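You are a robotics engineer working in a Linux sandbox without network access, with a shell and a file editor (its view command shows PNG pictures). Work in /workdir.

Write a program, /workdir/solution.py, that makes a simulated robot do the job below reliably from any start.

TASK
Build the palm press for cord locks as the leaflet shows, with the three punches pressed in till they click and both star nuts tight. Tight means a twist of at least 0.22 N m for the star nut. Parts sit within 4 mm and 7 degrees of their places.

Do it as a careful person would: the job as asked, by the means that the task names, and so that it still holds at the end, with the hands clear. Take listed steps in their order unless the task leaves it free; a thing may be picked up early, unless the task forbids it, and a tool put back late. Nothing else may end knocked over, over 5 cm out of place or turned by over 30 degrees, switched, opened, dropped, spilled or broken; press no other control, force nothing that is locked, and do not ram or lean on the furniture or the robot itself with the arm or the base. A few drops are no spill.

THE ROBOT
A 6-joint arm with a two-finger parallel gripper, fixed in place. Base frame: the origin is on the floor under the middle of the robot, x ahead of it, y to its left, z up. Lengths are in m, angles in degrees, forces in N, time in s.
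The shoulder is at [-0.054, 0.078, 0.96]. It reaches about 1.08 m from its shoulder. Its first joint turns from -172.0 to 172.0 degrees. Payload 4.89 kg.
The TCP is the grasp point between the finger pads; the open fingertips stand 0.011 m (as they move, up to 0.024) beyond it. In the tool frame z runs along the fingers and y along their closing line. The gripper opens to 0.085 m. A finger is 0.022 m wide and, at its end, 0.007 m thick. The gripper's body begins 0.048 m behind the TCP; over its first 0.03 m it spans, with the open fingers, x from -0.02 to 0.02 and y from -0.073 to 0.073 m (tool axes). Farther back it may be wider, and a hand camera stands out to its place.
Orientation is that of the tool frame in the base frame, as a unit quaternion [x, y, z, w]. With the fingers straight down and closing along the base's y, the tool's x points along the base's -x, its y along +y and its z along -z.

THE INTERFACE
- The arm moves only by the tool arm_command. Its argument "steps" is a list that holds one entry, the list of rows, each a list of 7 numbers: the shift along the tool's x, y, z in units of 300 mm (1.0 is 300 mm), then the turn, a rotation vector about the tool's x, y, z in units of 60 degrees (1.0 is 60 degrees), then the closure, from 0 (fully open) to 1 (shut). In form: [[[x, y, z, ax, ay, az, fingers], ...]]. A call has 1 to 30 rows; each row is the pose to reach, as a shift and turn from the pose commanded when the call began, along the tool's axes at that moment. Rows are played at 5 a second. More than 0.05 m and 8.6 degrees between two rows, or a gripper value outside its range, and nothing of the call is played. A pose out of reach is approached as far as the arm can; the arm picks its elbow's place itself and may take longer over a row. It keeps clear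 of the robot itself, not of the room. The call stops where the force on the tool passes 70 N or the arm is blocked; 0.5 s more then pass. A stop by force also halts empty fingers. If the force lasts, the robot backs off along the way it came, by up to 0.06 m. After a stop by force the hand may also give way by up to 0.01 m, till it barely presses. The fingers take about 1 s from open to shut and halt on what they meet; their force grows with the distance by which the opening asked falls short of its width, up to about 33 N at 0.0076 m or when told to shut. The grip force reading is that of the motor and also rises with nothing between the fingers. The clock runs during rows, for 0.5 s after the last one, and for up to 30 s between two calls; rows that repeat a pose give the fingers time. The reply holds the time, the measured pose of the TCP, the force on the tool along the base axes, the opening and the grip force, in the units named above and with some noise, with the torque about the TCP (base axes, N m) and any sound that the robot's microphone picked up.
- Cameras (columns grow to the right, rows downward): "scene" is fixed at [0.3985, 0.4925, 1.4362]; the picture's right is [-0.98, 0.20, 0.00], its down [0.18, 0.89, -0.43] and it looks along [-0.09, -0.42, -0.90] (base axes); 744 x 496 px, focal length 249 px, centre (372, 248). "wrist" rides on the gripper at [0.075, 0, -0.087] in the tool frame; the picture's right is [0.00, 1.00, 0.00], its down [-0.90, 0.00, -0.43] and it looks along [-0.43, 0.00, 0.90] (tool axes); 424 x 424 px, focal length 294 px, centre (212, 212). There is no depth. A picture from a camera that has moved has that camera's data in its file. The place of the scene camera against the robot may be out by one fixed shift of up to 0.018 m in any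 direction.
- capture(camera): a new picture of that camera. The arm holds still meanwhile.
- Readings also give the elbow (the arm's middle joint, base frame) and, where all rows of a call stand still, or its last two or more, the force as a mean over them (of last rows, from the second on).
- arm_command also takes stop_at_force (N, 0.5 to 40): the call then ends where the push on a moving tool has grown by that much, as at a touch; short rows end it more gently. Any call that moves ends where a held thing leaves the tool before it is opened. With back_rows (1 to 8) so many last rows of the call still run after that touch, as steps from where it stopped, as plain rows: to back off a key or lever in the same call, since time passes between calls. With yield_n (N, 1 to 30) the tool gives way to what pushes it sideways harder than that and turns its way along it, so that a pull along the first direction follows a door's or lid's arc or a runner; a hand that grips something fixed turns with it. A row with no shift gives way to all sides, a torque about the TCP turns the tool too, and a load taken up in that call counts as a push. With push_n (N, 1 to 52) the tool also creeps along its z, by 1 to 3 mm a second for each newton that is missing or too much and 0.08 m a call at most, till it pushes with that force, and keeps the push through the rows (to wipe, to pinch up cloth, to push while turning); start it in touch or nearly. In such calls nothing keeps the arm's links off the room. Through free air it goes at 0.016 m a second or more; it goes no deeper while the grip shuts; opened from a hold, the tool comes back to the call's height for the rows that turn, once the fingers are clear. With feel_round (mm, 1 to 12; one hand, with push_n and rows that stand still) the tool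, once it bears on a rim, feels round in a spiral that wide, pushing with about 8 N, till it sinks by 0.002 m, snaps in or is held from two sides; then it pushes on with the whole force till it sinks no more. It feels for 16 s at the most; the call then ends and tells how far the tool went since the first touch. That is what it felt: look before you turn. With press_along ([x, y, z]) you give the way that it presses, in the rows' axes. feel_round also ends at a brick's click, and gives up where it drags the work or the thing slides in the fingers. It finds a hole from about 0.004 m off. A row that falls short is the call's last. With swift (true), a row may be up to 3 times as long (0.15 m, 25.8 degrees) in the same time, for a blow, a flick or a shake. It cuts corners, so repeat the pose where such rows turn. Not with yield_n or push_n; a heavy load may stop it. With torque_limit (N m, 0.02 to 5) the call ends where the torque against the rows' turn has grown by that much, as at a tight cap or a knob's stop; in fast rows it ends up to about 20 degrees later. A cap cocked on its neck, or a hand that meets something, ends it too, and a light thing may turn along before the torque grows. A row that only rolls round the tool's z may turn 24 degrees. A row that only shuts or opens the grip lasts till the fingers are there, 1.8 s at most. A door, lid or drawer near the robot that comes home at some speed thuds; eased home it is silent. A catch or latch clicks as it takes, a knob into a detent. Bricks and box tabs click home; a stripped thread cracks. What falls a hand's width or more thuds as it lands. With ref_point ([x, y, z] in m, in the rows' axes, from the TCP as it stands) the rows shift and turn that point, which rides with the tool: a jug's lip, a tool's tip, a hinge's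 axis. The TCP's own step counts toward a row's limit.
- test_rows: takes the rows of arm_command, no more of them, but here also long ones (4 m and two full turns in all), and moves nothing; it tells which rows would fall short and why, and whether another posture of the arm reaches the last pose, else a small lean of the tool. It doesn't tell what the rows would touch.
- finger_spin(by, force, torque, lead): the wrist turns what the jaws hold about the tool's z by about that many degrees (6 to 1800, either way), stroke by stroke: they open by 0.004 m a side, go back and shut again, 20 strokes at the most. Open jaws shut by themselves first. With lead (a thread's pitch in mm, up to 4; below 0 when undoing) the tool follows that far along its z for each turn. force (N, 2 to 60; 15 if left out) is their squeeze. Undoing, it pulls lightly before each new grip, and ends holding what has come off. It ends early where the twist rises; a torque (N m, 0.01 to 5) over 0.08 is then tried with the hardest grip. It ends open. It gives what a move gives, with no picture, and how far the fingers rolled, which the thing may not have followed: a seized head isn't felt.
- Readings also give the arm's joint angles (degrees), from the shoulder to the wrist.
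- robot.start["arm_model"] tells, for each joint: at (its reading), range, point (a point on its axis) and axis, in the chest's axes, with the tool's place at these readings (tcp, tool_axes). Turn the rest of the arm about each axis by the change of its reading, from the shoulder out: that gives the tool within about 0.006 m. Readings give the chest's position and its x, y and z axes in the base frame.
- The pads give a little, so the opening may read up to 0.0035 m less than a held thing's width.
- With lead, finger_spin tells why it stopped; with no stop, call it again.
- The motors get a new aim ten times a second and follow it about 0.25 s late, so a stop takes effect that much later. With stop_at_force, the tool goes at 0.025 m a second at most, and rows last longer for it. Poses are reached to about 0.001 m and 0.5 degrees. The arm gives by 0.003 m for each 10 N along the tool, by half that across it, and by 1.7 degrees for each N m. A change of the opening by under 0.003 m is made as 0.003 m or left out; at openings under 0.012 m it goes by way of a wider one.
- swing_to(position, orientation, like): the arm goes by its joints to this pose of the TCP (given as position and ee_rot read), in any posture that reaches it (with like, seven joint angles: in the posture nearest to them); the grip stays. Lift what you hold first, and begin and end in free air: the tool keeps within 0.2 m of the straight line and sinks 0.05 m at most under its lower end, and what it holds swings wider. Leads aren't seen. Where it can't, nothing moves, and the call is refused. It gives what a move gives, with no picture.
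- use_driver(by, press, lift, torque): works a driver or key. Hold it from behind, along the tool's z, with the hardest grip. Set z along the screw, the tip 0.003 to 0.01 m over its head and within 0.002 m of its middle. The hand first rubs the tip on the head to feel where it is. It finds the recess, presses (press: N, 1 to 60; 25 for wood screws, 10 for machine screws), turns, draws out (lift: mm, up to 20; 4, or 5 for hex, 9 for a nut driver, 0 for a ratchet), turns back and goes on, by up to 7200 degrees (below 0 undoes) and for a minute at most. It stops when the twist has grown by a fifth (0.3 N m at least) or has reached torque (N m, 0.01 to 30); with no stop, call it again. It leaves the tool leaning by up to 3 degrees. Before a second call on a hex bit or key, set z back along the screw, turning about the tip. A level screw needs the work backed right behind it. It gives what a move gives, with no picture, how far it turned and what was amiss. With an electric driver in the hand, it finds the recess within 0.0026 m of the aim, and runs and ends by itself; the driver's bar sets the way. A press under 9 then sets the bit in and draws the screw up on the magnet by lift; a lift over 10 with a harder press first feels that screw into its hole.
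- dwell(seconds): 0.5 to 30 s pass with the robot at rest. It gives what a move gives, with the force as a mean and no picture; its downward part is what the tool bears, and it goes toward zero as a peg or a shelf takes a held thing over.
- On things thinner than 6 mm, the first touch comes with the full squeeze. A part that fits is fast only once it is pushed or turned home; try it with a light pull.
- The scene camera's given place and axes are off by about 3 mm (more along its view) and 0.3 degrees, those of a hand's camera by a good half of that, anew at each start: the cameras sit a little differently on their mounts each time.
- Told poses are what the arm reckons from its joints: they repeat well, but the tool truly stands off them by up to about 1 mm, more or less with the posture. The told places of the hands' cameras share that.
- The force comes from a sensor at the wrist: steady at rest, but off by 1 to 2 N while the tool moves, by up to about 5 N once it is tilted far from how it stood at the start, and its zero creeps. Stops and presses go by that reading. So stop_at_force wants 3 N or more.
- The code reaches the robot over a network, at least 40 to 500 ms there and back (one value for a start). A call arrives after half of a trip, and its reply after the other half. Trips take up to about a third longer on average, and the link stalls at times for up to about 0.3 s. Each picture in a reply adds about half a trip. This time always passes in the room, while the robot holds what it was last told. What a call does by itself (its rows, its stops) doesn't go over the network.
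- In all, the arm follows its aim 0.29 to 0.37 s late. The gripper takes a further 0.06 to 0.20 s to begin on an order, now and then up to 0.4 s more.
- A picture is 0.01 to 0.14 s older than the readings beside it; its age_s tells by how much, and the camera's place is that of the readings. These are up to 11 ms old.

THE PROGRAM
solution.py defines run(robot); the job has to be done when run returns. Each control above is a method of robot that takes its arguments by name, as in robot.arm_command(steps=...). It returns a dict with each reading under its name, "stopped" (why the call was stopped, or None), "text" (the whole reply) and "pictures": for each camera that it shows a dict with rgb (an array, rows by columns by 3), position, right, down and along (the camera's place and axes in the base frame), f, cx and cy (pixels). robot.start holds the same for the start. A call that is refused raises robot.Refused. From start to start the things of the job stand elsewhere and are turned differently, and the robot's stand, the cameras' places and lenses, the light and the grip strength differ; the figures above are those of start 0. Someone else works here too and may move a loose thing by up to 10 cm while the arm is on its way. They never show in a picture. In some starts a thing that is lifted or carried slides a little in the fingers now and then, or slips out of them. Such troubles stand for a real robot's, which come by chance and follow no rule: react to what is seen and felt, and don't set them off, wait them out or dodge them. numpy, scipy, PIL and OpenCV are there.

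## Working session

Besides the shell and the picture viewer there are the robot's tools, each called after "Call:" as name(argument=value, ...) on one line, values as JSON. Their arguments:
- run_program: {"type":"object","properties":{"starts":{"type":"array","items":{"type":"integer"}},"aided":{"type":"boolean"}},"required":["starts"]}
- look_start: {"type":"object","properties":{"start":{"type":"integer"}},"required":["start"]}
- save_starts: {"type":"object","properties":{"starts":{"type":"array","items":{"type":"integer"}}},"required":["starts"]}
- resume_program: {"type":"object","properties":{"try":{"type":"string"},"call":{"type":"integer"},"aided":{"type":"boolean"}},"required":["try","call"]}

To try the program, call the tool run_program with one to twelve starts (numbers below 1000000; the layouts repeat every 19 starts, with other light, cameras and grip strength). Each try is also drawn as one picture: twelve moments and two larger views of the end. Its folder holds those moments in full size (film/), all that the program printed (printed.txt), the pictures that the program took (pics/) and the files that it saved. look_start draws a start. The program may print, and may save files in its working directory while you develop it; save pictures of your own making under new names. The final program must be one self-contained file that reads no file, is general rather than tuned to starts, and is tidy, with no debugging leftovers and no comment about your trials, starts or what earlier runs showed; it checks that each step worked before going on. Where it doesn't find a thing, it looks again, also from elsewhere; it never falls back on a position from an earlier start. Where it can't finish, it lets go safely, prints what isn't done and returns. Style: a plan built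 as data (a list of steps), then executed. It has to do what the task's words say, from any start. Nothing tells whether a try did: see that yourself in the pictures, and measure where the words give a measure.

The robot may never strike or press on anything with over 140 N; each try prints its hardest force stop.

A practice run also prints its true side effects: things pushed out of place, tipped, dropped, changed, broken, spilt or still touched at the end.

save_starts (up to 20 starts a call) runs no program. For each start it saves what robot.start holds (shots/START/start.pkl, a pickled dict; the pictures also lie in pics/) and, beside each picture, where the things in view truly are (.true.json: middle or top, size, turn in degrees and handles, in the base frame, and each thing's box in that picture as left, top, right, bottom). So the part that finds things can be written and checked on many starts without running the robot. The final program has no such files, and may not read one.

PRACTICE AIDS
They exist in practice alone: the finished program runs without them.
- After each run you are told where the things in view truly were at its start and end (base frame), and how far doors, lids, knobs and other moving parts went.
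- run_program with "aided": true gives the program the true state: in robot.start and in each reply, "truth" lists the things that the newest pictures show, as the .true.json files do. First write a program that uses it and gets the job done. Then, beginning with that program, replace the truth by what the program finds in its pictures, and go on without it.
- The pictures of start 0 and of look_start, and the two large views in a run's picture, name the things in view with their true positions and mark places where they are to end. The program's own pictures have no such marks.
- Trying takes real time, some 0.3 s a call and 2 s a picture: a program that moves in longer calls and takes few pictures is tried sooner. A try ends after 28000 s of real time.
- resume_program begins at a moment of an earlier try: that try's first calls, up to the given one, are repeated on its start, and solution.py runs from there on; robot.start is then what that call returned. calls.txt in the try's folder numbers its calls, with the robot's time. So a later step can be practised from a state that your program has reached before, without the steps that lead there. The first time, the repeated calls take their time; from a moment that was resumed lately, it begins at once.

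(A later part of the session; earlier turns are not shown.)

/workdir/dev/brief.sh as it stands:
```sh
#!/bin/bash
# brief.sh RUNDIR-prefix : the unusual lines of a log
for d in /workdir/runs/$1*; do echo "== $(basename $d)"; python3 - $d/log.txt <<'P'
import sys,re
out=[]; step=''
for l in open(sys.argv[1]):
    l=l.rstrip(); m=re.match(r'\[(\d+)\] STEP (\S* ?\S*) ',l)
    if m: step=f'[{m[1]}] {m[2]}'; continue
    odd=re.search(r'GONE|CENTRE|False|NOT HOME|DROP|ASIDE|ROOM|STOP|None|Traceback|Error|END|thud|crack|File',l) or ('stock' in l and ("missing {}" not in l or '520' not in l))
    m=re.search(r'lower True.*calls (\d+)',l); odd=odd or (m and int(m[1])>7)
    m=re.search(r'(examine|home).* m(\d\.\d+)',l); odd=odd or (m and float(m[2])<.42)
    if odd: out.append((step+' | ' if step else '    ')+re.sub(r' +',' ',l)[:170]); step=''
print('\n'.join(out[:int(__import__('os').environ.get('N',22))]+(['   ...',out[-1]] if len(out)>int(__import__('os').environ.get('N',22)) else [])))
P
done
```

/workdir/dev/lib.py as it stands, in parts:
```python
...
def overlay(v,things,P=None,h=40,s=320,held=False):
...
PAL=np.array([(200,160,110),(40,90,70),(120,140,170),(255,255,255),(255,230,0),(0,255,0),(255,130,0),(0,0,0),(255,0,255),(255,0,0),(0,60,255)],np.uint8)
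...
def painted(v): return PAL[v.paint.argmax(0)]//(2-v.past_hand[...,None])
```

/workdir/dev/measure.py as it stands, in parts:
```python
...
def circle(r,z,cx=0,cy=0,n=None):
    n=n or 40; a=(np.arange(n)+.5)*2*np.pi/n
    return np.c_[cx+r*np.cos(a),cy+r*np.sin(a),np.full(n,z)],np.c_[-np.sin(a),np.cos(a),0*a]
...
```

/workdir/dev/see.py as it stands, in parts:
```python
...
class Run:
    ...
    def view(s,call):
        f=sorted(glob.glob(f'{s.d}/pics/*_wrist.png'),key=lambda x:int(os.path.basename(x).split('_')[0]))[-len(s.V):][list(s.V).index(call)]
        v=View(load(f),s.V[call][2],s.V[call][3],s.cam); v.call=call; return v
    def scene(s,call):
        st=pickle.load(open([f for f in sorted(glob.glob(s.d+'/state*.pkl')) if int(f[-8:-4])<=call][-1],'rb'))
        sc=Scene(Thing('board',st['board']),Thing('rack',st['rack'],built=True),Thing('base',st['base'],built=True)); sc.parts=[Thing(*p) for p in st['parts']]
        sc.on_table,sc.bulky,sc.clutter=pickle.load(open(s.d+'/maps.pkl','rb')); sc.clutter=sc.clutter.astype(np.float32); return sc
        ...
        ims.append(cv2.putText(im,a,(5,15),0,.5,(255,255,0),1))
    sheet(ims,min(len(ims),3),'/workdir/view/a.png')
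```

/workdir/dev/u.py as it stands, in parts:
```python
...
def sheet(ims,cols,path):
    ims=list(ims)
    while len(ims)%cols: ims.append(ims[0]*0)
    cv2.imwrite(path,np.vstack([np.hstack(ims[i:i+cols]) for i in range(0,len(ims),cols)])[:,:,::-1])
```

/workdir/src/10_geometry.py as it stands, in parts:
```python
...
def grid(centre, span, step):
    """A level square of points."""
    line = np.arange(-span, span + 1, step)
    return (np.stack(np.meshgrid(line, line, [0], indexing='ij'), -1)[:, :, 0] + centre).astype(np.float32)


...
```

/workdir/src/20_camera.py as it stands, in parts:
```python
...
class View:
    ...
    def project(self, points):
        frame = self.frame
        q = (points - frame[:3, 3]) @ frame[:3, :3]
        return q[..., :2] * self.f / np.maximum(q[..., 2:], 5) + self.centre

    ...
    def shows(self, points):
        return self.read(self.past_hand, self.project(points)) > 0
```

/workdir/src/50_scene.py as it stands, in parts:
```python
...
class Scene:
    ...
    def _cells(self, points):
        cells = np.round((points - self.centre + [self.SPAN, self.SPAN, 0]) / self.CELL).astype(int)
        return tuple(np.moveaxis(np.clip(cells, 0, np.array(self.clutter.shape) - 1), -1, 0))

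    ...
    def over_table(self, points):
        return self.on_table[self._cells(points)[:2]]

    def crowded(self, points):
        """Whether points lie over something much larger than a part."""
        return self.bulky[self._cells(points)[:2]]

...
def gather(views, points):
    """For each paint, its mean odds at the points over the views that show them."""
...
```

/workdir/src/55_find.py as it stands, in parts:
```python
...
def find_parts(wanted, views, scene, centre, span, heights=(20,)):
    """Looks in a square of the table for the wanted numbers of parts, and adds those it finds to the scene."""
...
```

Call:
run_program(starts=[76,78,79,84,87,88,89,90,91,92,93,94], aided=true)

```text
start 76: the program ran to its end; ended at 1899 s after 568 calls; force stops 0; side effects: none; picture: runs/020_start76/film.png
truly, at the start (base frame, m): red ram bar middle [0.58, 0.3, 0.755], turned -90.0 degrees; blue bridge middle [0.82, 0.417, 0.754], turned -71.0 degrees; nest cup middle [0.66, 0.607, 0.76], turned 12.0 degrees; nest cup middle [0.583, 0.647, 0.76], turned 75.0 degrees; nest cup middle [0.888, 0.286, 0.751], turned 10.0 degrees; stop collar middle [0.674, 0.54, 0.754], turned 89.0 degrees; die spring middle [0.799, 0.642, 0.767], turned -166.0 degrees; guide bush middle [0.499, 0.01, 0.75], turned -74.0 degrees; stop collar middle [0.692, 0.467, 0.754], turned -159.0 degrees; die spring middle [0.564, 0.498, 0.767], turned -40.0 degrees; guide bush middle [0.715, -0.002, 0.759], turned -164.0 degrees; push rod middle [0.648, 0.008, 0.792], turned -10.0 degrees; punch middle [0.804, 0.042, 0.758], turned -8.0 degrees; punch middle [0.839, 0.273, 0.749], turned -6.0 degrees; punch middle [0.845, 0.089, 0.749], turned 131.0 degrees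; star nut middle [0.567, 0.442, 0.757], turned -135.0 degrees
truly, at the end (base frame, m): red ram bar middle [0.68, 0.299, 0.82], turned -91.0 degrees; blue bridge middle [0.68, 0.299, 0.873], turned -90.0 degrees; nest cup middle [0.68, 0.258, 0.77], turned -106.0 degrees; nest cup middle [0.681, 0.298, 0.77], turned -165.0 degrees; nest cup middle [0.681, 0.339, 0.77], turned -108.0 degrees; stop collar middle [0.68, 0.376, 0.772], turned 98.0 degrees; die spring middle [0.681, 0.376, 0.796], turned -149.0 degrees; guide bush middle [0.68, 0.221, 0.825], turned -133.0 degrees; stop collar middle [0.681, 0.221, 0.772], turned -99.0 degrees; die spring middle [0.681, 0.222, 0.796], turned 64.0 degrees; guide bush middle [0.681, 0.377, 0.825], turned -78.0 degrees; push rod middle [0.68, 0.299, 0.879], turned 88.0 degrees; punch middle [0.681, 0.339, 0.82], turned -137.0 degrees; punch middle [0.68, 0.299, 0.82], turned -25.0 degrees; punch middle [0.68, 0.259, 0.82], turned 114.0 degrees; star nut middle [0.681, 0.221, 0.887], turned -101.0 degrees
The press is built.

start 78: the program ran to its end; ended at 1392 s after 539 calls; force stops 0; side effects: none; picture: runs/020_start78/film.png
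truly, at the start (base frame, m): red ram bar middle [0.5, 0.357, 0.755], turned 89.0 degrees; blue bridge middle [0.767, 0.328, 0.755], turned 65.0 degrees; nest cup middle [0.588, 0.44, 0.76], turned 5.0 degrees; nest cup middle [0.607, 0.644, 0.76], turned 125.0 degrees; nest cup middle [0.712, 0.538, 0.76], turned -136.0 degrees; stop collar middle [0.563, 0.549, 0.754], turned 61.0 degrees; die spring middle [0.715, 0.625, 0.767], turned -1.0 degrees; guide bush middle [0.552, 0.075, 0.759], turned 121.0 degrees; stop collar middle [0.763, 0.629, 0.754], turned -123.0 degrees; die spring middle [0.608, 0.598, 0.767], turned -91.0 degrees; guide bush middle [0.446, 0.043, 0.75], turned 106.0 degrees; push rod middle [0.629, 0.13, 0.792], turned 147.0 degrees; punch middle [0.741, 0.149, 0.758], turned 26.0 degrees; punch middle [0.803, 0.191, 0.749], turned 147.0 degrees; punch middle [0.747, 0.1, 0.758], turned -130.0 degrees; star nut middle [0.525, 0.182, 0.757], turned 75.0 degrees
truly, at the end (base frame, m): red ram bar middle [0.63, 0.299, 0.82], turned 90.0 degrees; blue bridge middle [0.768, 0.328, 0.755], turned 65.0 degrees; nest cup middle [0.629, 0.301, 0.77], turned -110.0 degrees; nest cup middle [0.629, 0.34, 0.77], turned -41.0 degrees; nest cup middle [0.629, 0.26, 0.77], turned -8.0 degrees; stop collar middle [0.63, 0.378, 0.772], turned 159.0 degrees; guide bush middle [0.63, 0.222, 0.825], turned -151.0 degrees; guide bush middle [0.63, 0.378, 0.825], turned 16.0 degrees; push rod middle [0.629, 0.13, 0.792], turned 147.0 degrees; punch middle [0.63, 0.259, 0.82], turned 49.0 degrees; punch middle [0.63, 0.299, 0.82], turned -80.0 degrees; punch middle [0.742, 0.12, 0.765], turned -80.0 degrees; star nut middle [0.525, 0.182, 0.757], turned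 74.0 degrees; star nut middle [0.626, -0.04, 0.757], turned 171.0 degrees; press base middle [0.63, 0.3, 0.82], turned -90.0 degrees; press board middle [0.63, 0.3, 0.752], turned -90.0 degrees
Stopped: no punch could be brought to its place. Not done: put a punch into the ram; press that punch till it clicks; lay the bridge onto the posts; screw a star nut tight; screw a star nut tight; put the push rod through the bridge

start 79: the program ran to its end; ended at 1453 s after 424 calls; force stops 0; side effects: none; picture: runs/020_start79/film.png
truly, at the start (base frame, m): red ram bar middle [0.63, 0.2, 0.755], turned -90.0 degrees; blue bridge middle [0.83, 0.2, 0.755], turned -90.0 degrees; nest cup middle [0.605, 0.391, 0.76], turned -157.0 degrees; nest cup middle [0.762, 0.474, 0.76], turned -73.0 degrees; nest cup middle [0.826, 0.438, 0.76], turned -156.0 degrees; stop collar middle [0.685, 0.519, 0.754], turned 83.0 degrees; die spring middle [0.616, 0.33, 0.767], turned 58.0 degrees; guide bush middle [0.75, -0.013, 0.759], turned 40.0 degrees; stop collar middle [0.845, 0.521, 0.754], turned 153.0 degrees; die spring middle [0.602, 0.521, 0.767], turned 34.0 degrees; guide bush middle [0.767, -0.141, 0.759], turned -164.0 degrees; push rod middle [0.661, -0.13, 0.792], turned 177.0 degrees; punch middle [0.879, 0.246, 0.749], turned 42.0 degrees; punch middle [0.916, -0.001, 0.749], turned 93.0 degrees; punch middle [0.91, -0.02, 0.749], turned -161.0 degrees; star nut middle [0.584, 0.026, 0.752], turned -44.0 degrees
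truly, at the end (base frame, m): red ram bar middle [0.73, 0.202, 0.82], turned -90.0 degrees; blue bridge middle [0.729, 0.202, 0.873], turned -90.0 degrees; nest cup middle [0.729, 0.24, 0.77], turned 82.0 degrees; nest cup middle [0.729, 0.202, 0.77], turned 122.0 degrees; nest cup middle [0.729, 0.162, 0.77], turned -37.0 degrees; stop collar middle [0.73, 0.123, 0.772], turned 103.0 degrees; die spring middle [0.729, 0.279, 0.796], turned -86.0 degrees; guide bush middle [0.73, 0.123, 0.825], turned 134.0 degrees; stop collar middle [0.729, 0.28, 0.772], turned -120.0 degrees; die spring middle [0.731, 0.124, 0.796], turned -67.0 degrees; guide bush middle [0.729, 0.279, 0.825], turned -83.0 degrees; push rod middle [0.729, 0.202, 0.879], turned -98.0 degrees; punch middle [0.73, 0.202, 0.82], turned 143.0 degrees; punch middle [0.73, 0.242, 0.82], turned -130.0 degrees; punch middle [0.73, 0.162, 0.82], turned -147.0 degrees; star nut middle [0.729, 0.279, 0.887], turned 17.0 degrees
The press is built.

start 84: the program ran to its end; ended at 1486 s after 457 calls; force stops 0; side effects: none; picture: runs/020_start84/film.png
truly, at the start (base frame, m): red ram bar middle [0.569, 0.272, 0.755], turned -69.0 degrees; blue bridge middle [0.8, 0.118, 0.755], turned -83.0 degrees; nest cup middle [0.657, 0.579, 0.76], turned 87.0 degrees; nest cup middle [0.67, 0.495, 0.76], turned 57.0 degrees; nest cup middle [0.917, 0.484, 0.751], turned -114.0 degrees; stop collar middle [0.54, 0.623, 0.752], turned -78.0 degrees; die spring middle [0.608, 0.437, 0.767], turned -156.0 degrees; guide bush middle [0.587, 0.128, 0.759], turned -103.0 degrees; stop collar middle [0.74, 0.636, 0.754], turned -16.0 degrees; die spring middle [0.637, 0.627, 0.767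], turned -12.0 degrees; guide bush middle [0.658, 0.123, 0.759], turned -124.0 degrees; push rod middle [0.75, -0.02, 0.792], turned -90.0 degrees; punch middle [0.777, 0.253, 0.758], turned 41.0 degrees; punch middle [0.877, 0.31, 0.749], turned 18.0 degrees; punch middle [0.748, 0.173, 0.758], turned 118.0 degrees; star nut middle [0.585, 0.011, 0.757], turned -174.0 degrees
truly, at the end (base frame, m): red ram bar middle [0.682, 0.301, 0.82], turned -89.0 degrees; blue bridge middle [0.681, 0.301, 0.873], turned -89.0 degrees; nest cup middle [0.681, 0.262, 0.77], turned -40.0 degrees; nest cup middle [0.68, 0.342, 0.77], turned 61.0 degrees; nest cup middle [0.681, 0.301, 0.77], turned -101.0 degrees; stop collar middle [0.682, 0.223, 0.772], turned 167.0 degrees; die spring middle [0.68, 0.222, 0.796], turned -129.0 degrees; guide bush middle [0.682, 0.223, 0.825], turned -15.0 degrees; stop collar middle [0.679, 0.379, 0.772], turned 158.0 degrees; die spring middle [0.678, 0.381, 0.796], turned 25.0 degrees; guide bush middle [0.68, 0.379, 0.825], turned 88.0 degrees; push rod middle [0.682, 0.3, 0.879], turned 9.0 degrees; punch middle [0.682, 0.301, 0.82], turned -32.0 degrees; punch middle [0.682, 0.261, 0.82], turned -6.0 degrees; punch middle [0.681, 0.341, 0.82], turned -77.0 degrees; star nut middle [0.681, 0.223, 0.887], turned -104.0 degrees
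The press is built.

start 87: the program ran to its end; ended at 1386 s after 400 calls; force stops 0; side effects: none; picture: runs/020_start87/film.png
truly, at the start (base frame, m): red ram bar middle [0.435, 0.353, 0.753], turned 103.0 degrees; blue bridge middle [0.709, 0.553, 0.755], turned 57.0 degrees; nest cup middle [0.454, 0.123, 0.76], turned -21.0 degrees; nest cup middle [0.511, 0.439, 0.76], turned 159.0 degrees; nest cup middle [0.795, 0.389, 0.751], turned 104.0 degrees; stop collar middle [0.47, 0.506, 0.754], turned 77.0 degrees; die spring middle [0.557, 0.646, 0.767], turned -16.0 degrees; guide bush middle [0.54, 0.006, 0.759], turned -54.0 degrees; stop collar middle [0.601, 0.493, 0.754], turned 145.0 degrees; die spring middle [0.558, 0.548, 0.767], turned -49.0 degrees; guide bush middle [0.53, 0.083, 0.759], turned 28.0 degrees; push rod middle [0.652, -0.124, 0.754], turned 119.0 degrees; punch middle [0.771, 0.212, 0.749], turned 90.0 degrees; punch middle [0.768, 0.121, 0.749], turned -155.0 degrees; punch middle [0.704, 0.073, 0.758], turned 54.0 degrees; star nut middle [0.518, 0.138, 0.757], turned 170.0 degrees
truly, at the end (base frame, m): red ram bar middle [0.58, 0.301, 0.82], turned 90.0 degrees; blue bridge middle [0.58, 0.3, 0.873], turned 90.0 degrees; nest cup middle [0.58, 0.339, 0.77], turned -140.0 degrees; nest cup middle [0.579, 0.3, 0.77], turned -80.0 degrees; nest cup middle [0.579, 0.26, 0.77], turned -135.0 degrees; stop collar middle [0.579, 0.222, 0.772], turned 72.0 degrees; die spring middle [0.58, 0.378, 0.796], turned -177.0 degrees; guide bush middle [0.58, 0.378, 0.825], turned 38.0 degrees; stop collar middle [0.58, 0.379, 0.772], turned 170.0 degrees; die spring middle [0.579, 0.223, 0.796],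 turned -149.0 degrees; guide bush middle [0.58, 0.222, 0.825], turned 118.0 degrees; push rod middle [0.58, 0.301, 0.879], turned -40.0 degrees; punch middle [0.58, 0.301, 0.82], turned -161.0 degrees; punch middle [0.58, 0.261, 0.82], turned 177.0 degrees; punch middle [0.58, 0.341, 0.82], turned -56.0 degrees; star nut middle [0.58, 0.378, 0.887], turned -101.0 degrees
The press is built.

start 88: the program ran to its end; ended at 1634 s after 544 calls; force stops 0; side effects: none; picture: runs/020_start88/film.png
truly, at the start (base frame, m): red ram bar middle [0.58, 0.25, 0.755], turned -90.0 degrees; blue bridge middle [0.78, 0.25, 0.755], turned -90.0 degrees; nest cup middle [0.58, 0.574, 0.76], turned 178.0 degrees; nest cup middle [0.548, 0.381, 0.76], turned 5.0 degrees; nest cup middle [0.865, 0.401, 0.751], turned 53.0 degrees; stop collar middle [0.702, 0.535, 0.754], turned -153.0 degrees; die spring middle [0.702, 0.453, 0.767], turned -10.0 degrees; guide bush middle [0.498, 0.023, 0.75], turned 15.0 degrees; stop collar middle [0.662, 0.588, 0.754], turned 123.0 degrees; die spring middle [0.638, 0.488, 0.767], turned 80.0 degrees; guide bush middle [0.649, -0.019, 0.759], turned -40.0 degrees; push rod middle [0.645, -0.143, 0.754], turned -16.0 degrees; punch middle [0.858, 0.271, 0.749], turned 122.0 degrees; punch middle [0.82, 0.019, 0.754], turned -10.0 degrees; punch middle [0.849, 0.132, 0.749], turned 76.0 degrees; star nut middle [0.598, 0.118, 0.757], turned -11.0 degrees
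truly, at the end (base frame, m): red ram bar middle [0.681, 0.25, 0.82], turned -90.0 degrees; blue bridge middle [0.681, 0.251, 0.873], turned -90.0 degrees; nest cup middle [0.681, 0.251, 0.77], turned 58.0 degrees; nest cup middle [0.681, 0.211, 0.77], turned 108.0 degrees; nest cup middle [0.68, 0.291, 0.77], turned 53.0 degrees; stop collar middle [0.681, 0.173, 0.772], turned -74.0 degrees; die spring middle [0.681, 0.328, 0.796], turned -179.0 degrees; guide bush middle [0.681, 0.329, 0.825], turned -124.0 degrees; stop collar middle [0.681, 0.329, 0.772], turned 64.0 degrees; die spring middle [0.681, 0.174, 0.796], turned 161.0 degrees; guide bush middle [0.681, 0.173, 0.825], turned 44.0 degrees; push rod middle [0.682, 0.251, 0.879], turned -91.0 degrees; punch middle [0.681, 0.21, 0.82], turned 96.0 degrees; punch middle [0.681, 0.29, 0.82], turned 51.0 degrees; punch middle [0.681, 0.25, 0.82], turned 168.0 degrees; star nut middle [0.681, 0.328, 0.887], turned 20.0 degrees
The press is built.

start 89: the program ran to its end; ended at 1526 s after 444 calls; force stops 0; side effects: none; picture: runs/020_start89/film.png
truly, at the start (base frame, m): red ram bar middle [0.63, 0.3, 0.755], turned -90.0 degrees; blue bridge middle [0.83, 0.3, 0.755], turned -90.0 degrees; nest cup middle [0.695, 0.511, 0.76], turned -10.0 degrees; nest cup middle [0.583, 0.476, 0.756], turned -91.0 degrees; nest cup middle [0.842, 0.532, 0.76], turned -54.0 degrees; stop collar middle [0.62, 0.557, 0.754], turned -2.0 degrees; die spring middle [0.668, 0.672, 0.752], turned -179.0 degrees; guide bush middle [0.686, 0.128, 0.759], turned 11.0 degrees; stop collar middle [0.734, 0.653, 0.753], turned -147.0 degrees; die spring middle [0.736, 0.565, 0.767], turned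 89.0 degrees; guide bush middle [0.605, 0.168, 0.759], turned 56.0 degrees; push rod middle [0.8, -0.02, 0.792], turned -90.0 degrees; punch middle [0.887, 0.327, 0.749], turned 177.0 degrees; punch middle [0.898, 0.133, 0.749], turned 144.0 degrees; punch middle [0.913, 0.09, 0.749], turned -156.0 degrees; star nut middle [0.721, -0.047, 0.757], turned 36.0 degrees
truly, at the end (base frame, m): red ram bar middle [0.731, 0.3, 0.82], turned -90.0 degrees; blue bridge middle [0.729, 0.3, 0.873], turned -90.0 degrees; nest cup middle [0.729, 0.299, 0.77], turned -133.0 degrees; nest cup middle [0.729, 0.259, 0.77], turned 31.0 degrees; nest cup middle [0.73, 0.339, 0.77], turned 57.0 degrees; stop collar middle [0.73, 0.222, 0.772], turned 67.0 degrees; die spring middle [0.73, 0.223, 0.796], turned -25.0 degrees; guide bush middle [0.73, 0.378, 0.825], turned 102.0 degrees; stop collar middle [0.73, 0.377, 0.772], turned -83.0 degrees; die spring middle [0.73, 0.377, 0.796], turned 109.0 degrees; guide bush middle [0.73, 0.222, 0.825], turned 144.0 degrees; push rod middle [0.73, 0.299, 0.879], turned -8.0 degrees; punch middle [0.731, 0.3, 0.82], turned 130.0 degrees; punch middle [0.731, 0.34, 0.82], turned 95.0 degrees; punch middle [0.731, 0.26, 0.82], turned -96.0 degrees; star nut middle [0.73, 0.378, 0.887], turned 75.0 degrees
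The press is built.

start 90: the program ran to its end; ended at 1179 s after 468 calls; force stops 0; side effects: none; picture: runs/020_start90/film.png
truly, at the start (base frame, m): red ram bar middle [0.63, 0.3, 0.755], turned -90.0 degrees; blue bridge middle [0.864, 0.457, 0.755], turned -87.0 degrees; nest cup middle [0.762, 0.515, 0.76], turned 70.0 degrees; nest cup middle [0.753, 0.462, 0.76], turned -27.0 degrees; nest cup middle [0.877, 0.201, 0.755], turned -24.0 degrees; stop collar middle [0.694, 0.559, 0.754], turned -114.0 degrees; die spring middle [0.562, 0.605, 0.752], turned -88.0 degrees; guide bush middle [0.729, 0.11, 0.759], turned 81.0 degrees; stop collar middle [0.689, 0.611, 0.754], turned 114.0 degrees; die spring middle [0.741, 0.613, 0.767], turned 26.0 degrees; guide bush middle [0.571, -0.041, 0.753], turned 94.0 degrees; push rod middle [0.694, 0.006, 0.792], turned 107.0 degrees; punch middle [0.933, 0.342, 0.749], turned 75.0 degrees; punch middle [0.882, 0.13, 0.749], turned -139.0 degrees; punch middle [0.847, 0.034, 0.758], turned -60.0 degrees; star nut middle [0.624, 0.07, 0.757], turned -116.0 degrees
truly, at the end (base frame, m): red ram bar middle [0.73, 0.3, 0.82], turned -90.0 degrees; blue bridge middle [0.864, 0.457, 0.755], turned -87.0 degrees; nest cup middle [0.73, 0.3, 0.77], turned -168.0 degrees; nest cup middle [0.73, 0.34, 0.77], turned -136.0 degrees; nest cup middle [0.73, 0.26, 0.77], turned -121.0 degrees; stop collar middle [0.73, 0.221, 0.772], turned -142.0 degrees; die spring middle [0.73, 0.221, 0.796], turned 92.0 degrees; guide bush middle [0.73, 0.222, 0.825], turned 171.0 degrees; stop collar middle [0.73, 0.378, 0.772], turned 14.0 degrees; die spring middle [0.729, 0.379, 0.796],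 turned 11.0 degrees; guide bush middle [0.571, -0.041, 0.753], turned 94.0 degrees; push rod middle [0.694, 0.006, 0.792], turned 107.0 degrees; punch middle [0.933, 0.342, 0.749], turned 75.0 degrees; punch middle [0.882, 0.13, 0.749], turned -141.0 degrees; punch middle [0.846, 0.033, 0.758], turned -105.0 degrees; star nut middle [0.624, 0.07, 0.757], turned -116.0 degrees
Stopped: no bush could be brought to its place. Not done: put a guide bush into the ram; put a punch into the ram; press that punch till it clicks; put a punch into the ram; press that punch till it clicks; put a punch into the ram; press that punch till it clicks; lay the bridge onto the posts; screw a star nut tight; screw a star nut tight; put the push rod through the bridge

start 91: the program ran to its end; ended at 1623 s after 528 calls; force stops 0; side effects: none; picture: runs/020_start91/film.png
truly, at the start (base frame, m): red ram bar middle [0.448, 0.329, 0.755], turned 91.0 degrees; blue bridge middle [0.756, 0.146, 0.752], turned -14.0 degrees; nest cup middle [0.548, 0.532, 0.76], turned 145.0 degrees; nest cup middle [0.46, 0.462, 0.76], turned 51.0 degrees; nest cup middle [0.7, 0.447, 0.76], turned 65.0 degrees; stop collar middle [0.48, 0.522, 0.754], turned 154.0 degrees; die spring middle [0.6, 0.431, 0.767], turned -120.0 degrees; guide bush middle [0.42, 0.083, 0.753], turned -90.0 degrees; stop collar middle [0.544, 0.475, 0.754], turned -72.0 degrees; die spring middle [0.521, 0.583, 0.767], turned 141.0 degrees; guide bush middle [0.531, 0.014, 0.759], turned -102.0 degrees; push rod middle [0.604, -0.053, 0.792], turned 93.0 degrees; punch middle [0.685, 0.055, 0.758], turned -38.0 degrees; punch middle [0.755, -0.03, 0.749], turned 110.0 degrees; punch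 middle [0.694, -0.009, 0.758], turned 139.0 degrees; star nut middle [0.503, 0.395, 0.757], turned 160.0 degrees
truly, at the end (base frame, m): red ram bar middle [0.582, 0.25, 0.82], turned 90.0 degrees; blue bridge middle [0.581, 0.25, 0.873], turned 90.0 degrees; nest cup middle [0.581, 0.21, 0.77], turned -96.0 degrees; nest cup middle [0.581, 0.25, 0.77], turned 170.0 degrees; nest cup middle [0.581, 0.29, 0.77], turned 17.0 degrees; stop collar middle [0.581, 0.172, 0.772], turned 160.0 degrees; die spring middle [0.582, 0.328, 0.796], turned 143.0 degrees; guide bush middle [0.581, 0.328, 0.825], turned 149.0 degrees; stop collar middle [0.581, 0.327, 0.772], turned -138.0 degrees; die spring middle [0.579, 0.173, 0.796], turned -122.0 degrees; guide bush middle [0.581, 0.172, 0.825], turned -15.0 degrees; push rod middle [0.582, 0.25, 0.879], turned 174.0 degrees; punch middle [0.582, 0.29, 0.82], turned -77.0 degrees; punch middle [0.582, 0.25, 0.82], turned -168.0 degrees; punch middle [0.582, 0.21, 0.82], turned 116.0 degrees; star nut middle [0.581, 0.328, 0.887], turned -107.0 degrees
The press is built.

start 92: the program ran to its end; ended at 1715 s after 520 calls; force stops 0; side effects: none; picture: runs/020_start92/film.png
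truly, at the start (base frame, m): red ram bar middle [0.63, 0.2, 0.755], turned -90.0 degrees; blue bridge middle [0.83, 0.2, 0.755], turned -90.0 degrees; nest cup middle [0.733, 0.579, 0.754], turned -179.0 degrees; nest cup middle [0.734, 0.411, 0.76], turned 171.0 degrees; nest cup middle [0.831, 0.486, 0.76], turned 114.0 degrees; stop collar middle [0.723, 0.455, 0.754], turned 85.0 degrees; die spring middle [0.629, 0.409, 0.767], turned 66.0 degrees; guide bush middle [0.761, -0.01, 0.759], turned -179.0 degrees; stop collar middle [0.685, 0.545, 0.754], turned 116.0 degrees; die spring middle [0.79, 0.569, 0.752], turned -176.0 degrees; guide bush middle [0.623, -0.061, 0.759], turned 179.0 degrees; push rod middle [0.756, -0.108, 0.792], turned -142.0 degrees; punch middle [0.848, 0.327, 0.758], turned -41.0 degrees; punch middle [0.888, 0.199, 0.749], turned 13.0 degrees; punch middle [0.896, 0.01, 0.749], turned 87.0 degrees; star nut middle [0.752, 0.059, 0.757], turned -49.0 degrees
truly, at the end (base frame, m): red ram bar middle [0.731, 0.199, 0.82], turned -90.0 degrees; blue bridge middle [0.729, 0.2, 0.873], turned -90.0 degrees; nest cup middle [0.729, 0.159, 0.77], turned -118.0 degrees; nest cup middle [0.729, 0.239, 0.77], turned -23.0 degrees; nest cup middle [0.729, 0.2, 0.77], turned -156.0 degrees; stop collar middle [0.73, 0.122, 0.772], turned 105.0 degrees; die spring middle [0.73, 0.121, 0.796], turned -178.0 degrees; guide bush middle [0.73, 0.278, 0.825], turned -75.0 degrees; stop collar middle [0.73, 0.278, 0.772], turned 74.0 degrees; die spring middle [0.73, 0.279, 0.796], turned -55.0 degrees; guide bush middle [0.73, 0.122, 0.825], turned 76.0 degrees; push rod middle [0.729, 0.2, 0.879], turned -57.0 degrees; punch middle [0.731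, 0.159, 0.82], turned 89.0 degrees; punch middle [0.731, 0.199, 0.82], turned -169.0 degrees; punch middle [0.731, 0.239, 0.82], turned -88.0 degrees; star nut middle [0.73, 0.278, 0.887], turned 17.0 degrees
The press is built.

start 93: the program ran to its end; ended at 1728 s after 532 calls; force stops 0; side effects: none; picture: runs/020_start93/film.png
truly, at the start (base frame, m): red ram bar middle [0.53, 0.3, 0.755], turned -90.0 degrees; blue bridge middle [0.788, 0.351, 0.753], turned 158.0 degrees; nest cup middle [0.554, 0.44, 0.76], turned 115.0 degrees; nest cup middle [0.628, 0.545, 0.76], turned -84.0 degrees; nest cup middle [0.832, 0.466, 0.751], turned 56.0 degrees; stop collar middle [0.569, 0.542, 0.754], turned -136.0 degrees; die spring middle [0.629, 0.602, 0.767], turned -110.0 degrees; guide bush middle [0.594, -0.034, 0.759], turned -65.0 degrees; stop collar middle [0.496, 0.66, 0.751], turned 150.0 degrees; die spring middle [0.739, 0.636, 0.767], turned -144.0 degrees; guide bush middle [0.455, 0.148, 0.75], turned 13.0 degrees; push rod middle [0.654, 0.012, 0.792], turned -168.0 degrees; punch middle [0.772, 0.259, 0.753], turned -11.0 degrees; punch middle [0.746, 0.085, 0.758], turned 64.0 degrees; punch middle [0.75, 0.005, 0.758], turned 21.0 degrees; star nut middle [0.532, -0.021, 0.757], turned -56.0 degrees
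truly, at the end (base frame, m): red ram bar middle [0.63, 0.3, 0.82], turned -90.0 degrees; blue bridge middle [0.629, 0.3, 0.873], turned 90.0 degrees; nest cup middle [0.629, 0.26, 0.77], turned -126.0 degrees; nest cup middle [0.63, 0.339, 0.77], turned 157.0 degrees; nest cup middle [0.629, 0.3, 0.77], turned 176.0 degrees; stop collar middle [0.629, 0.222, 0.772], turned -151.0 degrees; die spring middle [0.629, 0.223, 0.796], turned 95.0 degrees; guide bush middle [0.63, 0.378, 0.825], turned -75.0 degrees; stop collar middle [0.63, 0.378, 0.772], turned 159.0 degrees; die spring middle [0.629, 0.378, 0.796], turned -169.0 degrees; guide bush middle [0.63, 0.222, 0.825], turned 46.0 degrees; push rod middle [0.628, 0.301, 0.879], turned 40.0 degrees; punch middle [0.63, 0.26, 0.82], turned 72.0 degrees; punch middle [0.63, 0.3, 0.82], turned -37.0 degrees; punch middle [0.629, 0.34, 0.82], turned -131.0 degrees; star nut middle [0.63, 0.378, 0.887], turned 15.0 degrees
The press is built.

start 94: the program ran to its end; ended at 1617 s after 467 calls; force stops 0; side effects: none; picture: runs/020_start94/film.png
truly, at the start (base frame, m): red ram bar middle [0.652, 0.299, 0.755], turned 89.0 degrees; blue bridge middle [0.873, 0.298, 0.753], turned 83.0 degrees; nest cup middle [0.631, 0.481, 0.76], turned 52.0 degrees; nest cup middle [0.693, 0.527, 0.76], turned 152.0 degrees; nest cup middle [0.809, 0.298, 0.76], turned -5.0 degrees; stop collar middle [0.841, 0.597, 0.754], turned -138.0 degrees; die spring middle [0.605, 0.434, 0.767], turned 95.0 degrees; guide bush middle [0.719, -0.093, 0.759], turned 20.0 degrees; stop collar middle [0.715, 0.48, 0.754], turned -95.0 degrees; die spring middle [0.642, 0.564, 0.767], turned 81.0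 degrees; guide bush middle [0.637, -0.083, 0.759], turned -6.0 degrees; push rod middle [0.643, 0.014, 0.792], turned -18.0 degrees; punch middle [0.921, 0.164, 0.749], turned 109.0 degrees; punch middle [0.91, 0.087, 0.749], turned -134.0 degrees; punch middle [0.847, 0.104, 0.758], turned 89.0 degrees; star nut middle [0.705, -0.011, 0.757], turned -33.0 degrees
truly, at the end (base frame, m): red ram bar middle [0.731, 0.25, 0.82], turned -90.0 degrees; blue bridge middle [0.729, 0.249, 0.873], turned 90.0 degrees; nest cup middle [0.73, 0.289, 0.77], turned -70.0 degrees; nest cup middle [0.729, 0.209, 0.77], turned 33.0 degrees; nest cup middle [0.729, 0.25, 0.77], turned 114.0 degrees; stop collar middle [0.73, 0.327, 0.772], turned -32.0 degrees; die spring middle [0.73, 0.326, 0.796], turned -110.0 degrees; guide bush middle [0.73, 0.328, 0.825], turned -108.0 degrees; stop collar middle [0.729, 0.172, 0.772], turned -7.0 degrees; die spring middle [0.729, 0.172, 0.796], turned -171.0 degrees; guide bush middle [0.73, 0.172, 0.825], turned -130.0 degrees; push rod middle [0.729, 0.249, 0.879], turned 83.0 degrees; punch middle [0.731, 0.29, 0.82], turned -81.0 degrees; punch middle [0.731, 0.25, 0.82], turned 153.0 degrees; punch middle [0.731, 0.21, 0.82], turned 98.0 degrees; star nut middle [0.73, 0.328, 0.887], turned -102.0 degrees
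The press is built.
```

```bash
cd /workdir; N=45 dev/brief.sh 020_start78; N=45 dev/brief.sh 020_start90
```

```text
== 020_start78
[43] cup -40 | [54] STOP stopped in row 7: the held thing left the tool; the commanded pose is now the measured one [715.8 477.3 873.8] [0.6 0.7 0.3]
    [64] stock 170 17 missing {} ['punch [746.5 99.7 756.5] t85 m0.41']
    [64] DROPPED
[102] collar -78 | [107] examine collar [564.4 537.5 772. ] t87 m0.00 moved 20.1 GONE [105, 107]
    [113] stock 170 17 missing {} ['punch [746.5 99.7 756.5] t85 m0.41']
[224] bush -78 | [247] lower True rise 11 calls 11 lean 0 end [0.1 0.1 9.9] F [-0.4 0.3 0.8] hits [38.0, 38.6, 41.3, 42.7, 43.6, 9.9]
    [253] NOT HOME bush [628. 221.5 835.4] t4 m0.56 off [-1.1 0. 9.4]
    [253] CENTRE RAM
[269] bush 78 | [280] ['heard: thud']
    [280] STOP stopped in row 30: the held thing left the tool; the commanded pose is now the measured one [535.3 515.9 845.3] [-0.4 0. 2.9]
    [289] stock 170 17 missing {} ['punch [746.5 99.7 756.5] t85 m0.41']
    [289] DROPPED
    [314] ['heard: thud']
    [314] STOP stopped in row 5: the held thing left the tool; the commanded pose is now the measured one [519.7 483.4 961.1] [ 0.8 0.2 -0.4]
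    [323] stock 170 17 missing {} ['punch [746.5 99.7 756.5] t85 m0.41']
    [323] DROPPED
    [343] NOT HOME bush [628.9 377.9 836.2] t3 m0.51 off [-0.2 -0.1 10.3]
    [343] CENTRE RAM
    [360] NOT HOME bush [628.8 377.7 836. ] t1 m0.51 off [-0.4 0. 10. ]
    [360] CENTRE RAM
[416] punch -40 | [427] STOP stopped in row 4: the held thing left the tool; the commanded pose is now the measured one [741.9 121.2 906.7] [2.4 0.8 1.5]
    [436] stock 170 17 missing {} []
    [436] DROPPED
    [440] plan None
    [440] MAKE ROOM
[482] punch 40 | [486] plan None
    [486] MAKE ROOM
    [490] plan None
    [490] MAKE ROOM
    [494] plan None
    [494] MAKE ROOM
    [498] plan None
    [498] MAKE ROOM
    [502] plan None
    [502] MAKE ROOM
    [506] plan None
    [506] MAKE ROOM
    [510] plan None
    [510] MAKE ROOM
    [514] plan None
    [514] MAKE ROOM
    [518] plan None
    [518] MAKE ROOM
    [522] plan None
    [522] MAKE ROOM
   ...
    [539] END cpu 162s wall 1886s pics 170
== 020_start90
[103] collar 78 | [114] ['heard: thud']
    [114] STOP stopped in row 12: the held thing left the tool; the commanded pose is now the measured one [730.3 378.8 934. ] [ 0. -0.7 0.1]
    [123] stock 170 17 missing {} ['bush [959.3 775.4 754. ] t42 m0.29']
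    [123] DROPPED
[143] spring -78 | [153] STOP stopped in row 6: the held thing left the tool; the commanded pose is now the measured one [548.5 602.4 794.5] [0.8 0.8 2.6]
    [155] pick False w32.6
    [162] stock 170 17 missing {} ['bush [959.3 775.4 754. ] t42 m0.29']
[245] bush 78 | [251] examine bush [959.5 774. 773.5] t90 m0.01 moved 19.6 GONE [248, 251]
    [259] stock 170 16 missing {'bush': 1} []
    [275] stock 600 16 missing {'bush': 1} ['bridge [868.2 456.1 751.5] t4 m0.41']
    [292] stock 600 16 missing {'bush': 1} ['punch [882.6 130.2 749.6] t71 m0.36', 'nut [757.5 13.2 757.8] t12 m0.42']
    [308] stock 600 16 missing {'bush': 1} []
    [325] stock 600 16 missing {'bush': 1} []
    [341] stock 600 16 missing {'bush': 1} ['punch [882.8 130.1 749.5] t71 m0.37', 'punch [846.2 30.6 760.5] t90 m0.41', 'nut [756.9 14. 758.8] t12 m0.30']
    [357] stock 600 16 missing {'bush': 1} ['punch [844.3 29.3 758.9] t90 m0.26']
    [373] stock 600 16 missing {'bush': 1} []
    [390] stock 600 16 missing {'bush': 1} ['punch [882.6 129.9 749.5] t71 m0.36', 'nut [756.4 12.5 757.2] t3 m0.29']
    [406] stock 600 17 missing {} ['punch [845.6 33.5 759.1] t73 m0.34', 'bush [963.9 779.3 752.3] t28 m0.31']
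    [411] examine bush [950.7 788.9 736.2] t113 m0.01 moved 22.9 GONE [408, 411]
    [418] stock 170 16 missing {'bush': 1} ['punch [845.6 33.5 759.1] t73 m0.34']
    [435] stock 600 16 missing {'bush': 1} []
    [451] stock 600 16 missing {'bush': 1} []
    [467] stock 600 16 missing {'bush': 1} ['punch [845.9 31.9 756.5] t81 m0.40']
    [468] END cpu 129s wall 1254s pics 185
```

```bash
cd /workdir && for s in 76 79 84 87 88 89 91 92 93 94; do N=14 dev/brief.sh 020_start$s | cut -c1-150; done
```

```text
== 020_start76
[66] cup 40 | [88] lower True rise 2 calls 11 lean 0 end [-0.9 -0.1 1.4] F [-0.6 -1.7 0.6] hits [7.7, 8.3, 7.3, 7.7, 8.3, 1.4]
[200] bush -78 | [213] SET ASIDE
    [229] SET ASIDE
    [331] lower False rise 15 calls 67 lean 45 end [-1.5 0.4 90.8] F [ 3.7 1.2 -3.5] hits [73.8, 75.2, 73.8, 74.4, 75.4, 51.3, 51.3, 52.2, 51.4, 52.9]
[362] bush 78 | [390] lower True rise 11 calls 17 lean 0 end [ 0.1 1.3 10.7] F [ 0.4 0. -0.1] hits [46.8, 49.0, 50.8, 50.0, 50.2, 49.0, 48.9, 51.8, 10
[443] punch 40 | [465] lower True rise 12 calls 11 lean 52 end [-1. -0.2 11.1] F [ 1.2 1.1 -3.1] hits [21.5, 21.5, 21.4, 19.8, 21.4, 11.1]
[547] rod 0 | [568] END cpu 112s wall 3322s pics 135
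== 020_start79
[100] collar 78 | [140] lower True rise 11 calls 27 lean 30 end [0. 0.3 9.9] F [-0.5 2.3 0.6] hits [90.5, 90.9, 90.3, 92.5, 94.9, 93.3, 94.9, 94.4, 96
[405] rod 0 | [424] END cpu 105s wall 2396s pics 120
== 020_start84
[43] cup -40 | [68] lower True rise 2 calls 13 lean 0 end [-0.5 0.2 1.6] F [ 0.1 0.6 -0.1] hits [7.0, 7.3, 7.1, 7.4, 7.0, 7.9, 1.6]
[74] cup 40 | [78] examine cup [658.5 495. 777.4] t111 m0.00 moved 21.1 GONE [76, 78]
    [85] stock 170 17 missing {} []
[347] bridge 0 | [355] grasp False None [(array([-0.1, -0.5, 2. ]), array([2.3, 0. , 3. ]), '')]
    [355] pick False w40.0
    [361] stock 170 17 missing {} []
[404] nut 78 | [426] lower True rise 7 calls 10 lean 0 end [-1.1 0.1 7.4] F [-0.5 -0.3 0.9] hits [11.1, 11.2, 11.1, 11.9, 7.4]
[436] rod 0 | [457] END cpu 116s wall 2631s pics 131
== 020_start87
[78] collar -78 | [85] confirm [ 0. 0. -0.] s0.01 p0.01 ERR[-33.4 -84.5 1.1] t0/0 GONE
    [85] pick False w39.7
    [91] stock 170 17 missing {} ['punch [702.9 74.9 761. ] t90 m0.40', 'bush [539.9 6.5 758.4] t1 m0.36', 'bush [530. 83.5 758.5] t2 m0.37']
[377] rod 0 | [382] examine rod [ 652.7 -124.8 755.5] t80 m0.39 moved 1.2 [379, 382]
    [400] END cpu 96s wall 2239s pics 122
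== 020_start88
[81] collar -78 | [109] lower True rise 64 calls 16 lean 0 end [-0.1 -0.2 73.9] F [-1.9 -3.3 0.9] hits [99.9, 88.2, 90.3, 92.1, 89.9, 91.7, 91.8, 73.9
[116] collar 78 | [138] lower True rise 64 calls 9 lean 0 end [-0.4 -0.5 62.9] F [-1. -0.1 0.7] hits [95.6, 93.3, 94.3, 94.7, 62.9]
[210] bush -78 | [215] examine bush [501.3 20.2 745.8] t81 m0.02 moved 6.1 GONE [213, 215]
    [221] stock 170 17 missing {} []
    [242] lower True rise 11 calls 10 lean 0 end [-0.4 -0.6 13.4] F [-4.7 0.8 0.6] hits [43.7, 33.0, 34.7, 37.8, 13.4]
[249] bush 78 | [286] lower True rise 15 calls 9 lean 45 end [-0.3 -0.7 13.7] F [-0.8 -0.1 0.8] hits [49.1, 47.5, 50.7, 50.6, 13.7]
[293] punch 0 | [303] ['heard: thud']
    [303] STOP stopped in row 8: the held thing left the tool; the commanded pose is now the measured one [785.2 88.9 900.3] [-1.6 -0.5 -0.7]
    [312] stock 170 17 missing {} []
    [312] DROPPED
    [350] lower True rise 12 calls 27 lean 45 end [-2.8 -1.6 11.1] F [-1.4 1.2 -1.2] hits [21.5, 21.2, 21.5, 21.3, 21.6, 21.4, 21.6, 20.2, 21.6, 19.9]
[390] punch 40 | [410] lower True rise 12 calls 9 lean 45 end [-0.8 -0.8 10.9] F [-0.5 0.3 -1. ] hits [21.5, 21.5, 21.7, 21.9, 10.9]
[489] rod 0 | [516] STOP stopped in row 6: the held thing left the tool; the commanded pose is now the measured one [584.6 10.2 808.5] [-1.9 1. -1.6]
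    [518] pick False w45.5
   ...
    [544] END cpu 121s wall 2912s pics 141
== 020_start89
[123] spring -78 | [133] ['heard: thud']
    [133] STOP stopped in row 15: the held thing left the tool; the commanded pose is now the measured one [773.4 427.6 958.2] [0. 0.2 0.7]
    [142] stock 170 17 missing {} ['punch [897. 131.5 752.4] t86 m0.36']
    [142] DROPPED
[423] rod 0 | [444] END cpu 110s wall 2465s pics 130
== 020_start91
[78] collar -78 | [100] lower True rise 64 calls 9 lean 0 end [ 0.1 -0.1 63. ] F [ 0.4 -0.3 0.6] hits [100.2, 95.1, 96.7, 87.1, 63.0]
[124] spring -78 | [134] ['heard: thud']
    [134] STOP stopped in row 8: the held thing left the tool; the commanded pose is now the measured one [608.1 376.1 952.1] [ 0.3 -0.2 -0.3]
    [143] stock 170 17 missing {} ['bush [420.8 82.8 754.5] t153 m0.29']
    [143] DROPPED
    [153] ['heard: thud']
    [153] STOP stopped in row 6: the held thing left the tool; the commanded pose is now the measured one [585.6 461.9 940.7] [-1.7 1.1 0.4]
    [162] stock 170 17 missing {} ['bush [420.8 82.8 754.5] t153 m0.29']
    [162] DROPPED
[181] spring 78 | [191] ['heard: thud']
    [191] STOP stopped in row 15: the held thing left the tool; the commanded pose is now the measured one [589.4 421.2 952.4] [-0.2 0.4 0.8]
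    [200] stock 170 17 missing {} ['bush [420.8 82.8 754.5] t153 m0.29']
    [200] DROPPED
[259] bush 78 | [303] lower True rise 19 calls 13 lean 47 end [-0.8 0.9 17.6] F [ 0. -1.9 0.4] hits [44.9, 45.7, 46.7, 47.5, 50.9, 52.0, 17.6]
   ...
[508] rod 0 | [528] END cpu 137s wall 2698s pics 153
== 020_start92
[42] cup -40 | [46] examine cup [739.5 569. 735.2] t111 m0.00 moved 22.5 GONE [44, 46]
    [53] stock 170 17 missing {} ['punch [893.3 9.5 748.9] t84 m0.42']
[119] cup 40 | [142] lower True rise 2 calls 11 lean 0 end [-0.5 0.6 1.5] F [-0.2 0.2 0.1] hits [7.2, 7.9, 8.8, 7.3, 8.5, 1.5]
[263] bush -78 | [273] ['heard: thud']
    [273] STOP stopped in row 12: the held thing left the tool; the commanded pose is now the measured one [683.9 20. 941.4] [ 0.2 -0.2 -0.8]
    [282] stock 170 17 missing {} ['punch [893.3 9.5 748.9] t84 m0.42']
    [282] DROPPED
[500] rod 0 | [520] END cpu 145s wall 2665s pics 151
== 020_start93
[140] spring 78 | [150] ['heard: thud']
    [150] STOP stopped in row 10: the held thing left the tool; the commanded pose is now the measured one [676.4 442.9 934.1] [0.6 0.7 0.5]
    [159] stock 170 17 missing {} []
    [159] DROPPED
[201] bush -78 | [207] examine bush [593.5 -34.2 758.1] t3 m0.24 moved 0.5 GONE [204, 207]
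    [213] stock 170 17 missing {} []
    [248] lower True rise 15 calls 8 lean 45 end [ 0.2 -0.3 17.7] F [4.6 2.1 0.8] hits [32.5, 34.5, 31.7, 17.6]
[274] punch 0 | [286] STOP stopped in row 16: the held thing left the tool; the commanded pose is now the measured one [717.4 251.3 884.1] [ 0.4 0.8 -
    [295] stock 170 17 missing {} []
    [295] DROPPED
    [299] examine punch [770.9 258.4 756.6] t113 m0.33 moved 2.9 GONE [297, 299]
    [305] stock 170 17 missing {} []
[328] punch -40 | [332] examine punch [770.3 259.6 755.2] t108 m0.34 moved 2.7 GONE [330, 332]
    [338] stock 170 17 missing {} []
   ...
[510] rod 0 | [532] END cpu 136s wall 2620s pics 166
== 020_start94
[162] ram 0 | [171] grasp False None [(array([0.1, 0.6, 4.9]), array([-0.3, -0.3, 0.7]), 'stopped in row 11: the force on the tool changed by as much 
    [171] pick False w43.2
    [177] stock 170 17 missing {} []
    [185] grasp False None [(array([ 0.3, -0.6, 5.4]), array([-0.5, 0.1, 1.4]), 'stopped in row 11: the force on the tool changed by as much ')]
    [185] pick False w43.2
    [191] stock 170 17 missing {} []
    [199] grasp False None [(array([ 0.1, -0.1, 3.7]), array([-0.8, 0.1, 1. ]), 'stopped in row 12: the force on the tool changed by as much ')]
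    [199] pick False w43.2
    [205] stock 170 17 missing {} []
[336] punch 40 | [364] lower True rise 12 calls 15 lean 45 end [ 0.4 -1.7 11.2] F [ 0.8 -0.9 -0.1] hits [22.7, 21.2, 22.7, 21.8, 21.3, 22.9, 22.5, 11.
[446] rod 0 | [467] END cpu 122s wall 2569s pics 138
```

```bash
cd /workdir/dev && export OMP_NUM_THREADS=1 OPENBLAS_NUM_THREADS=1 && head -5 ../runs/020_start90/log.txt | cut -c1-200; cat > w5.py <<'E'
from see import *
R=Run('020_start90'); ims=[]; P=np.array([571,-41,753.])
for c in R.V:
    if c>300: break
    v=R.view(c)
    if v.shows(P) and np.linalg.norm(v.eye-P)<520 and len(ims)<10: ims.append(cv2.putText(overlay(v,[],P,28,240),f'{c} d{np.linalg.norm(v.eye-P):.0f}',(5,15),0,.5,(255,255,0),1)); u=v.project(P).astype(int); ims.append(cv2.resize(np.pad(painted(v),((28,28),(28,28),(0,0)))[u[1]:u[1]+56,u[0]:u[0]+56],(240,240),interpolation=0))
sheet(ims,4,'/workdir/view/a.png')
E
python3 w5.py
```

```text
[0] STEP cpu 1s wall 0s pics 0
[24] stock 520 17 missing {} ['punch [934.7 341.2 750.5] t85 m0.40', 'bush [964.9 778.9 751.3] t27 m0.28']
[24] stock 520 17 missing {} ['punch [934.7 341.2 750.7] t85 m0.40', 'bush [959.3 775.4 754. ] t42 m0.29']
[24] base [730.4 299.9 749.2] mount [ 0.1  1.2 -3.9] [-0.04, -0.13, 0.07] 37s
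[24] STEP cup 0 cpu 37s wall 247s pics 12
```

View /workdir/view/a.png

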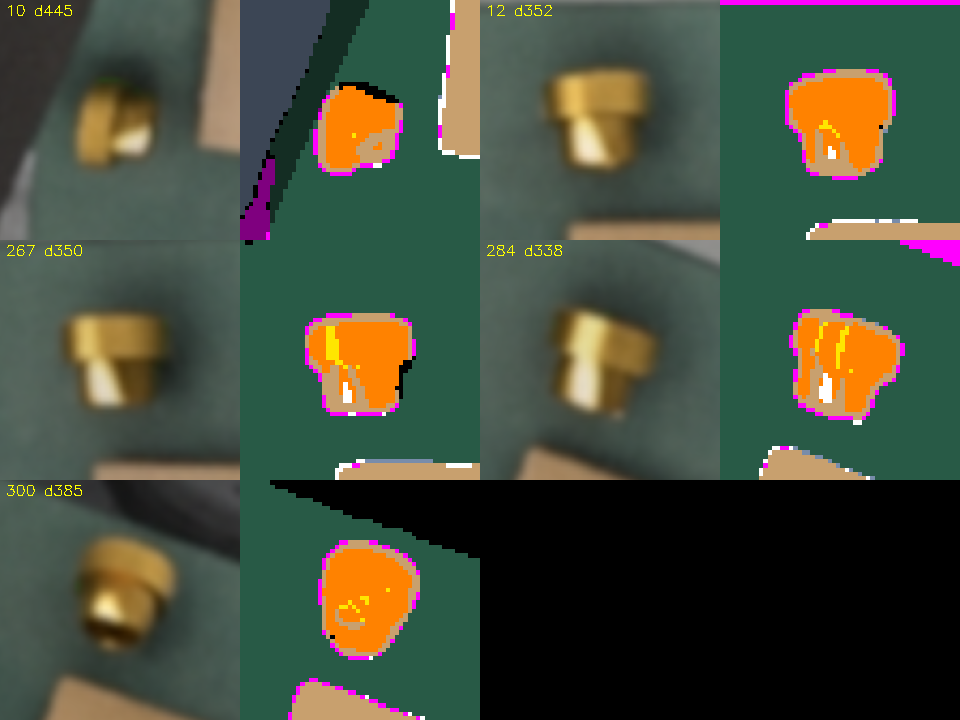

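```bash
cd /workdir/dev && export OMP_NUM_THREADS=1 OPENBLAS_NUM_THREADS=1 && cat > w6.py <<'E'
from see import *
R=Run('020_start90'); P=np.array([571,-41,753.]); sc=R.scene(30)
V=[R.view(c) for c in R.V if c<=20]; print([v.call for v in V],[v.call for v in V if v.shows(P)], sc.over_table(P[None]), sc.crowded(P[None]))
sc.parts=[p for p in sc.parts if not (p.kind=='bush' and p.merit<.35)]
f=find_parts({'bush':1},V,sc,sc.centre,520)
for p in f: print(p.middle,round(p.merit,2))
pts=grid(sc.centre+Z*10,640,8); cov=sum(v.shows(pts).astype(int) for v in V[2:])
V2=[R.view(c) for c in R.V if 259<c<=275]; cov2=sum(v.shows(pts).astype(int) for v in V2)
od=gather(V,pts); im=PAL[od.argmax(0)]
def show(a): return cv2.resize(np.ascontiguousarray(a[::-1,::-1]),(483,483),interpolation=0)
pal=np.array([(0,0,0),(200,0,0),(200,200,0),(0,200,0),(0,200,200)],np.uint8)
m=(im*(.4+.6*sc.on_table[...,None])).astype(np.uint8); m[sc.bulky]=m[sc.bulky]//2+np.uint8([120,0,120])
ims=[show(m),show(pal[cov.clip(0,4)]//2+im//2),show(pal[cov2.clip(0,4)]//2+im//2)]
for i in ims:
    c=sc._cells(P[None]); cv2.circle(i,(int(483-3*c[1][0]),int(483-3*c[0][0])),9,(255,255,255),1)
sheet(ims,3,'/workdir/view/a.png')
E
python3 w6.py
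```

```text
[2, 4, 6, 8, 10, 12, 14, 16, 18, 20] [2, 10, 12] [ True] [False]
[729.21 109.87 759.8 ] 0.68
[570.21 -40.62 756.05] 0.21
[694.86 557.99 761.19] 0.28
[690.12 609.19 762.87] 0.22
[793.22 146.82 755.  ] 0.04
```

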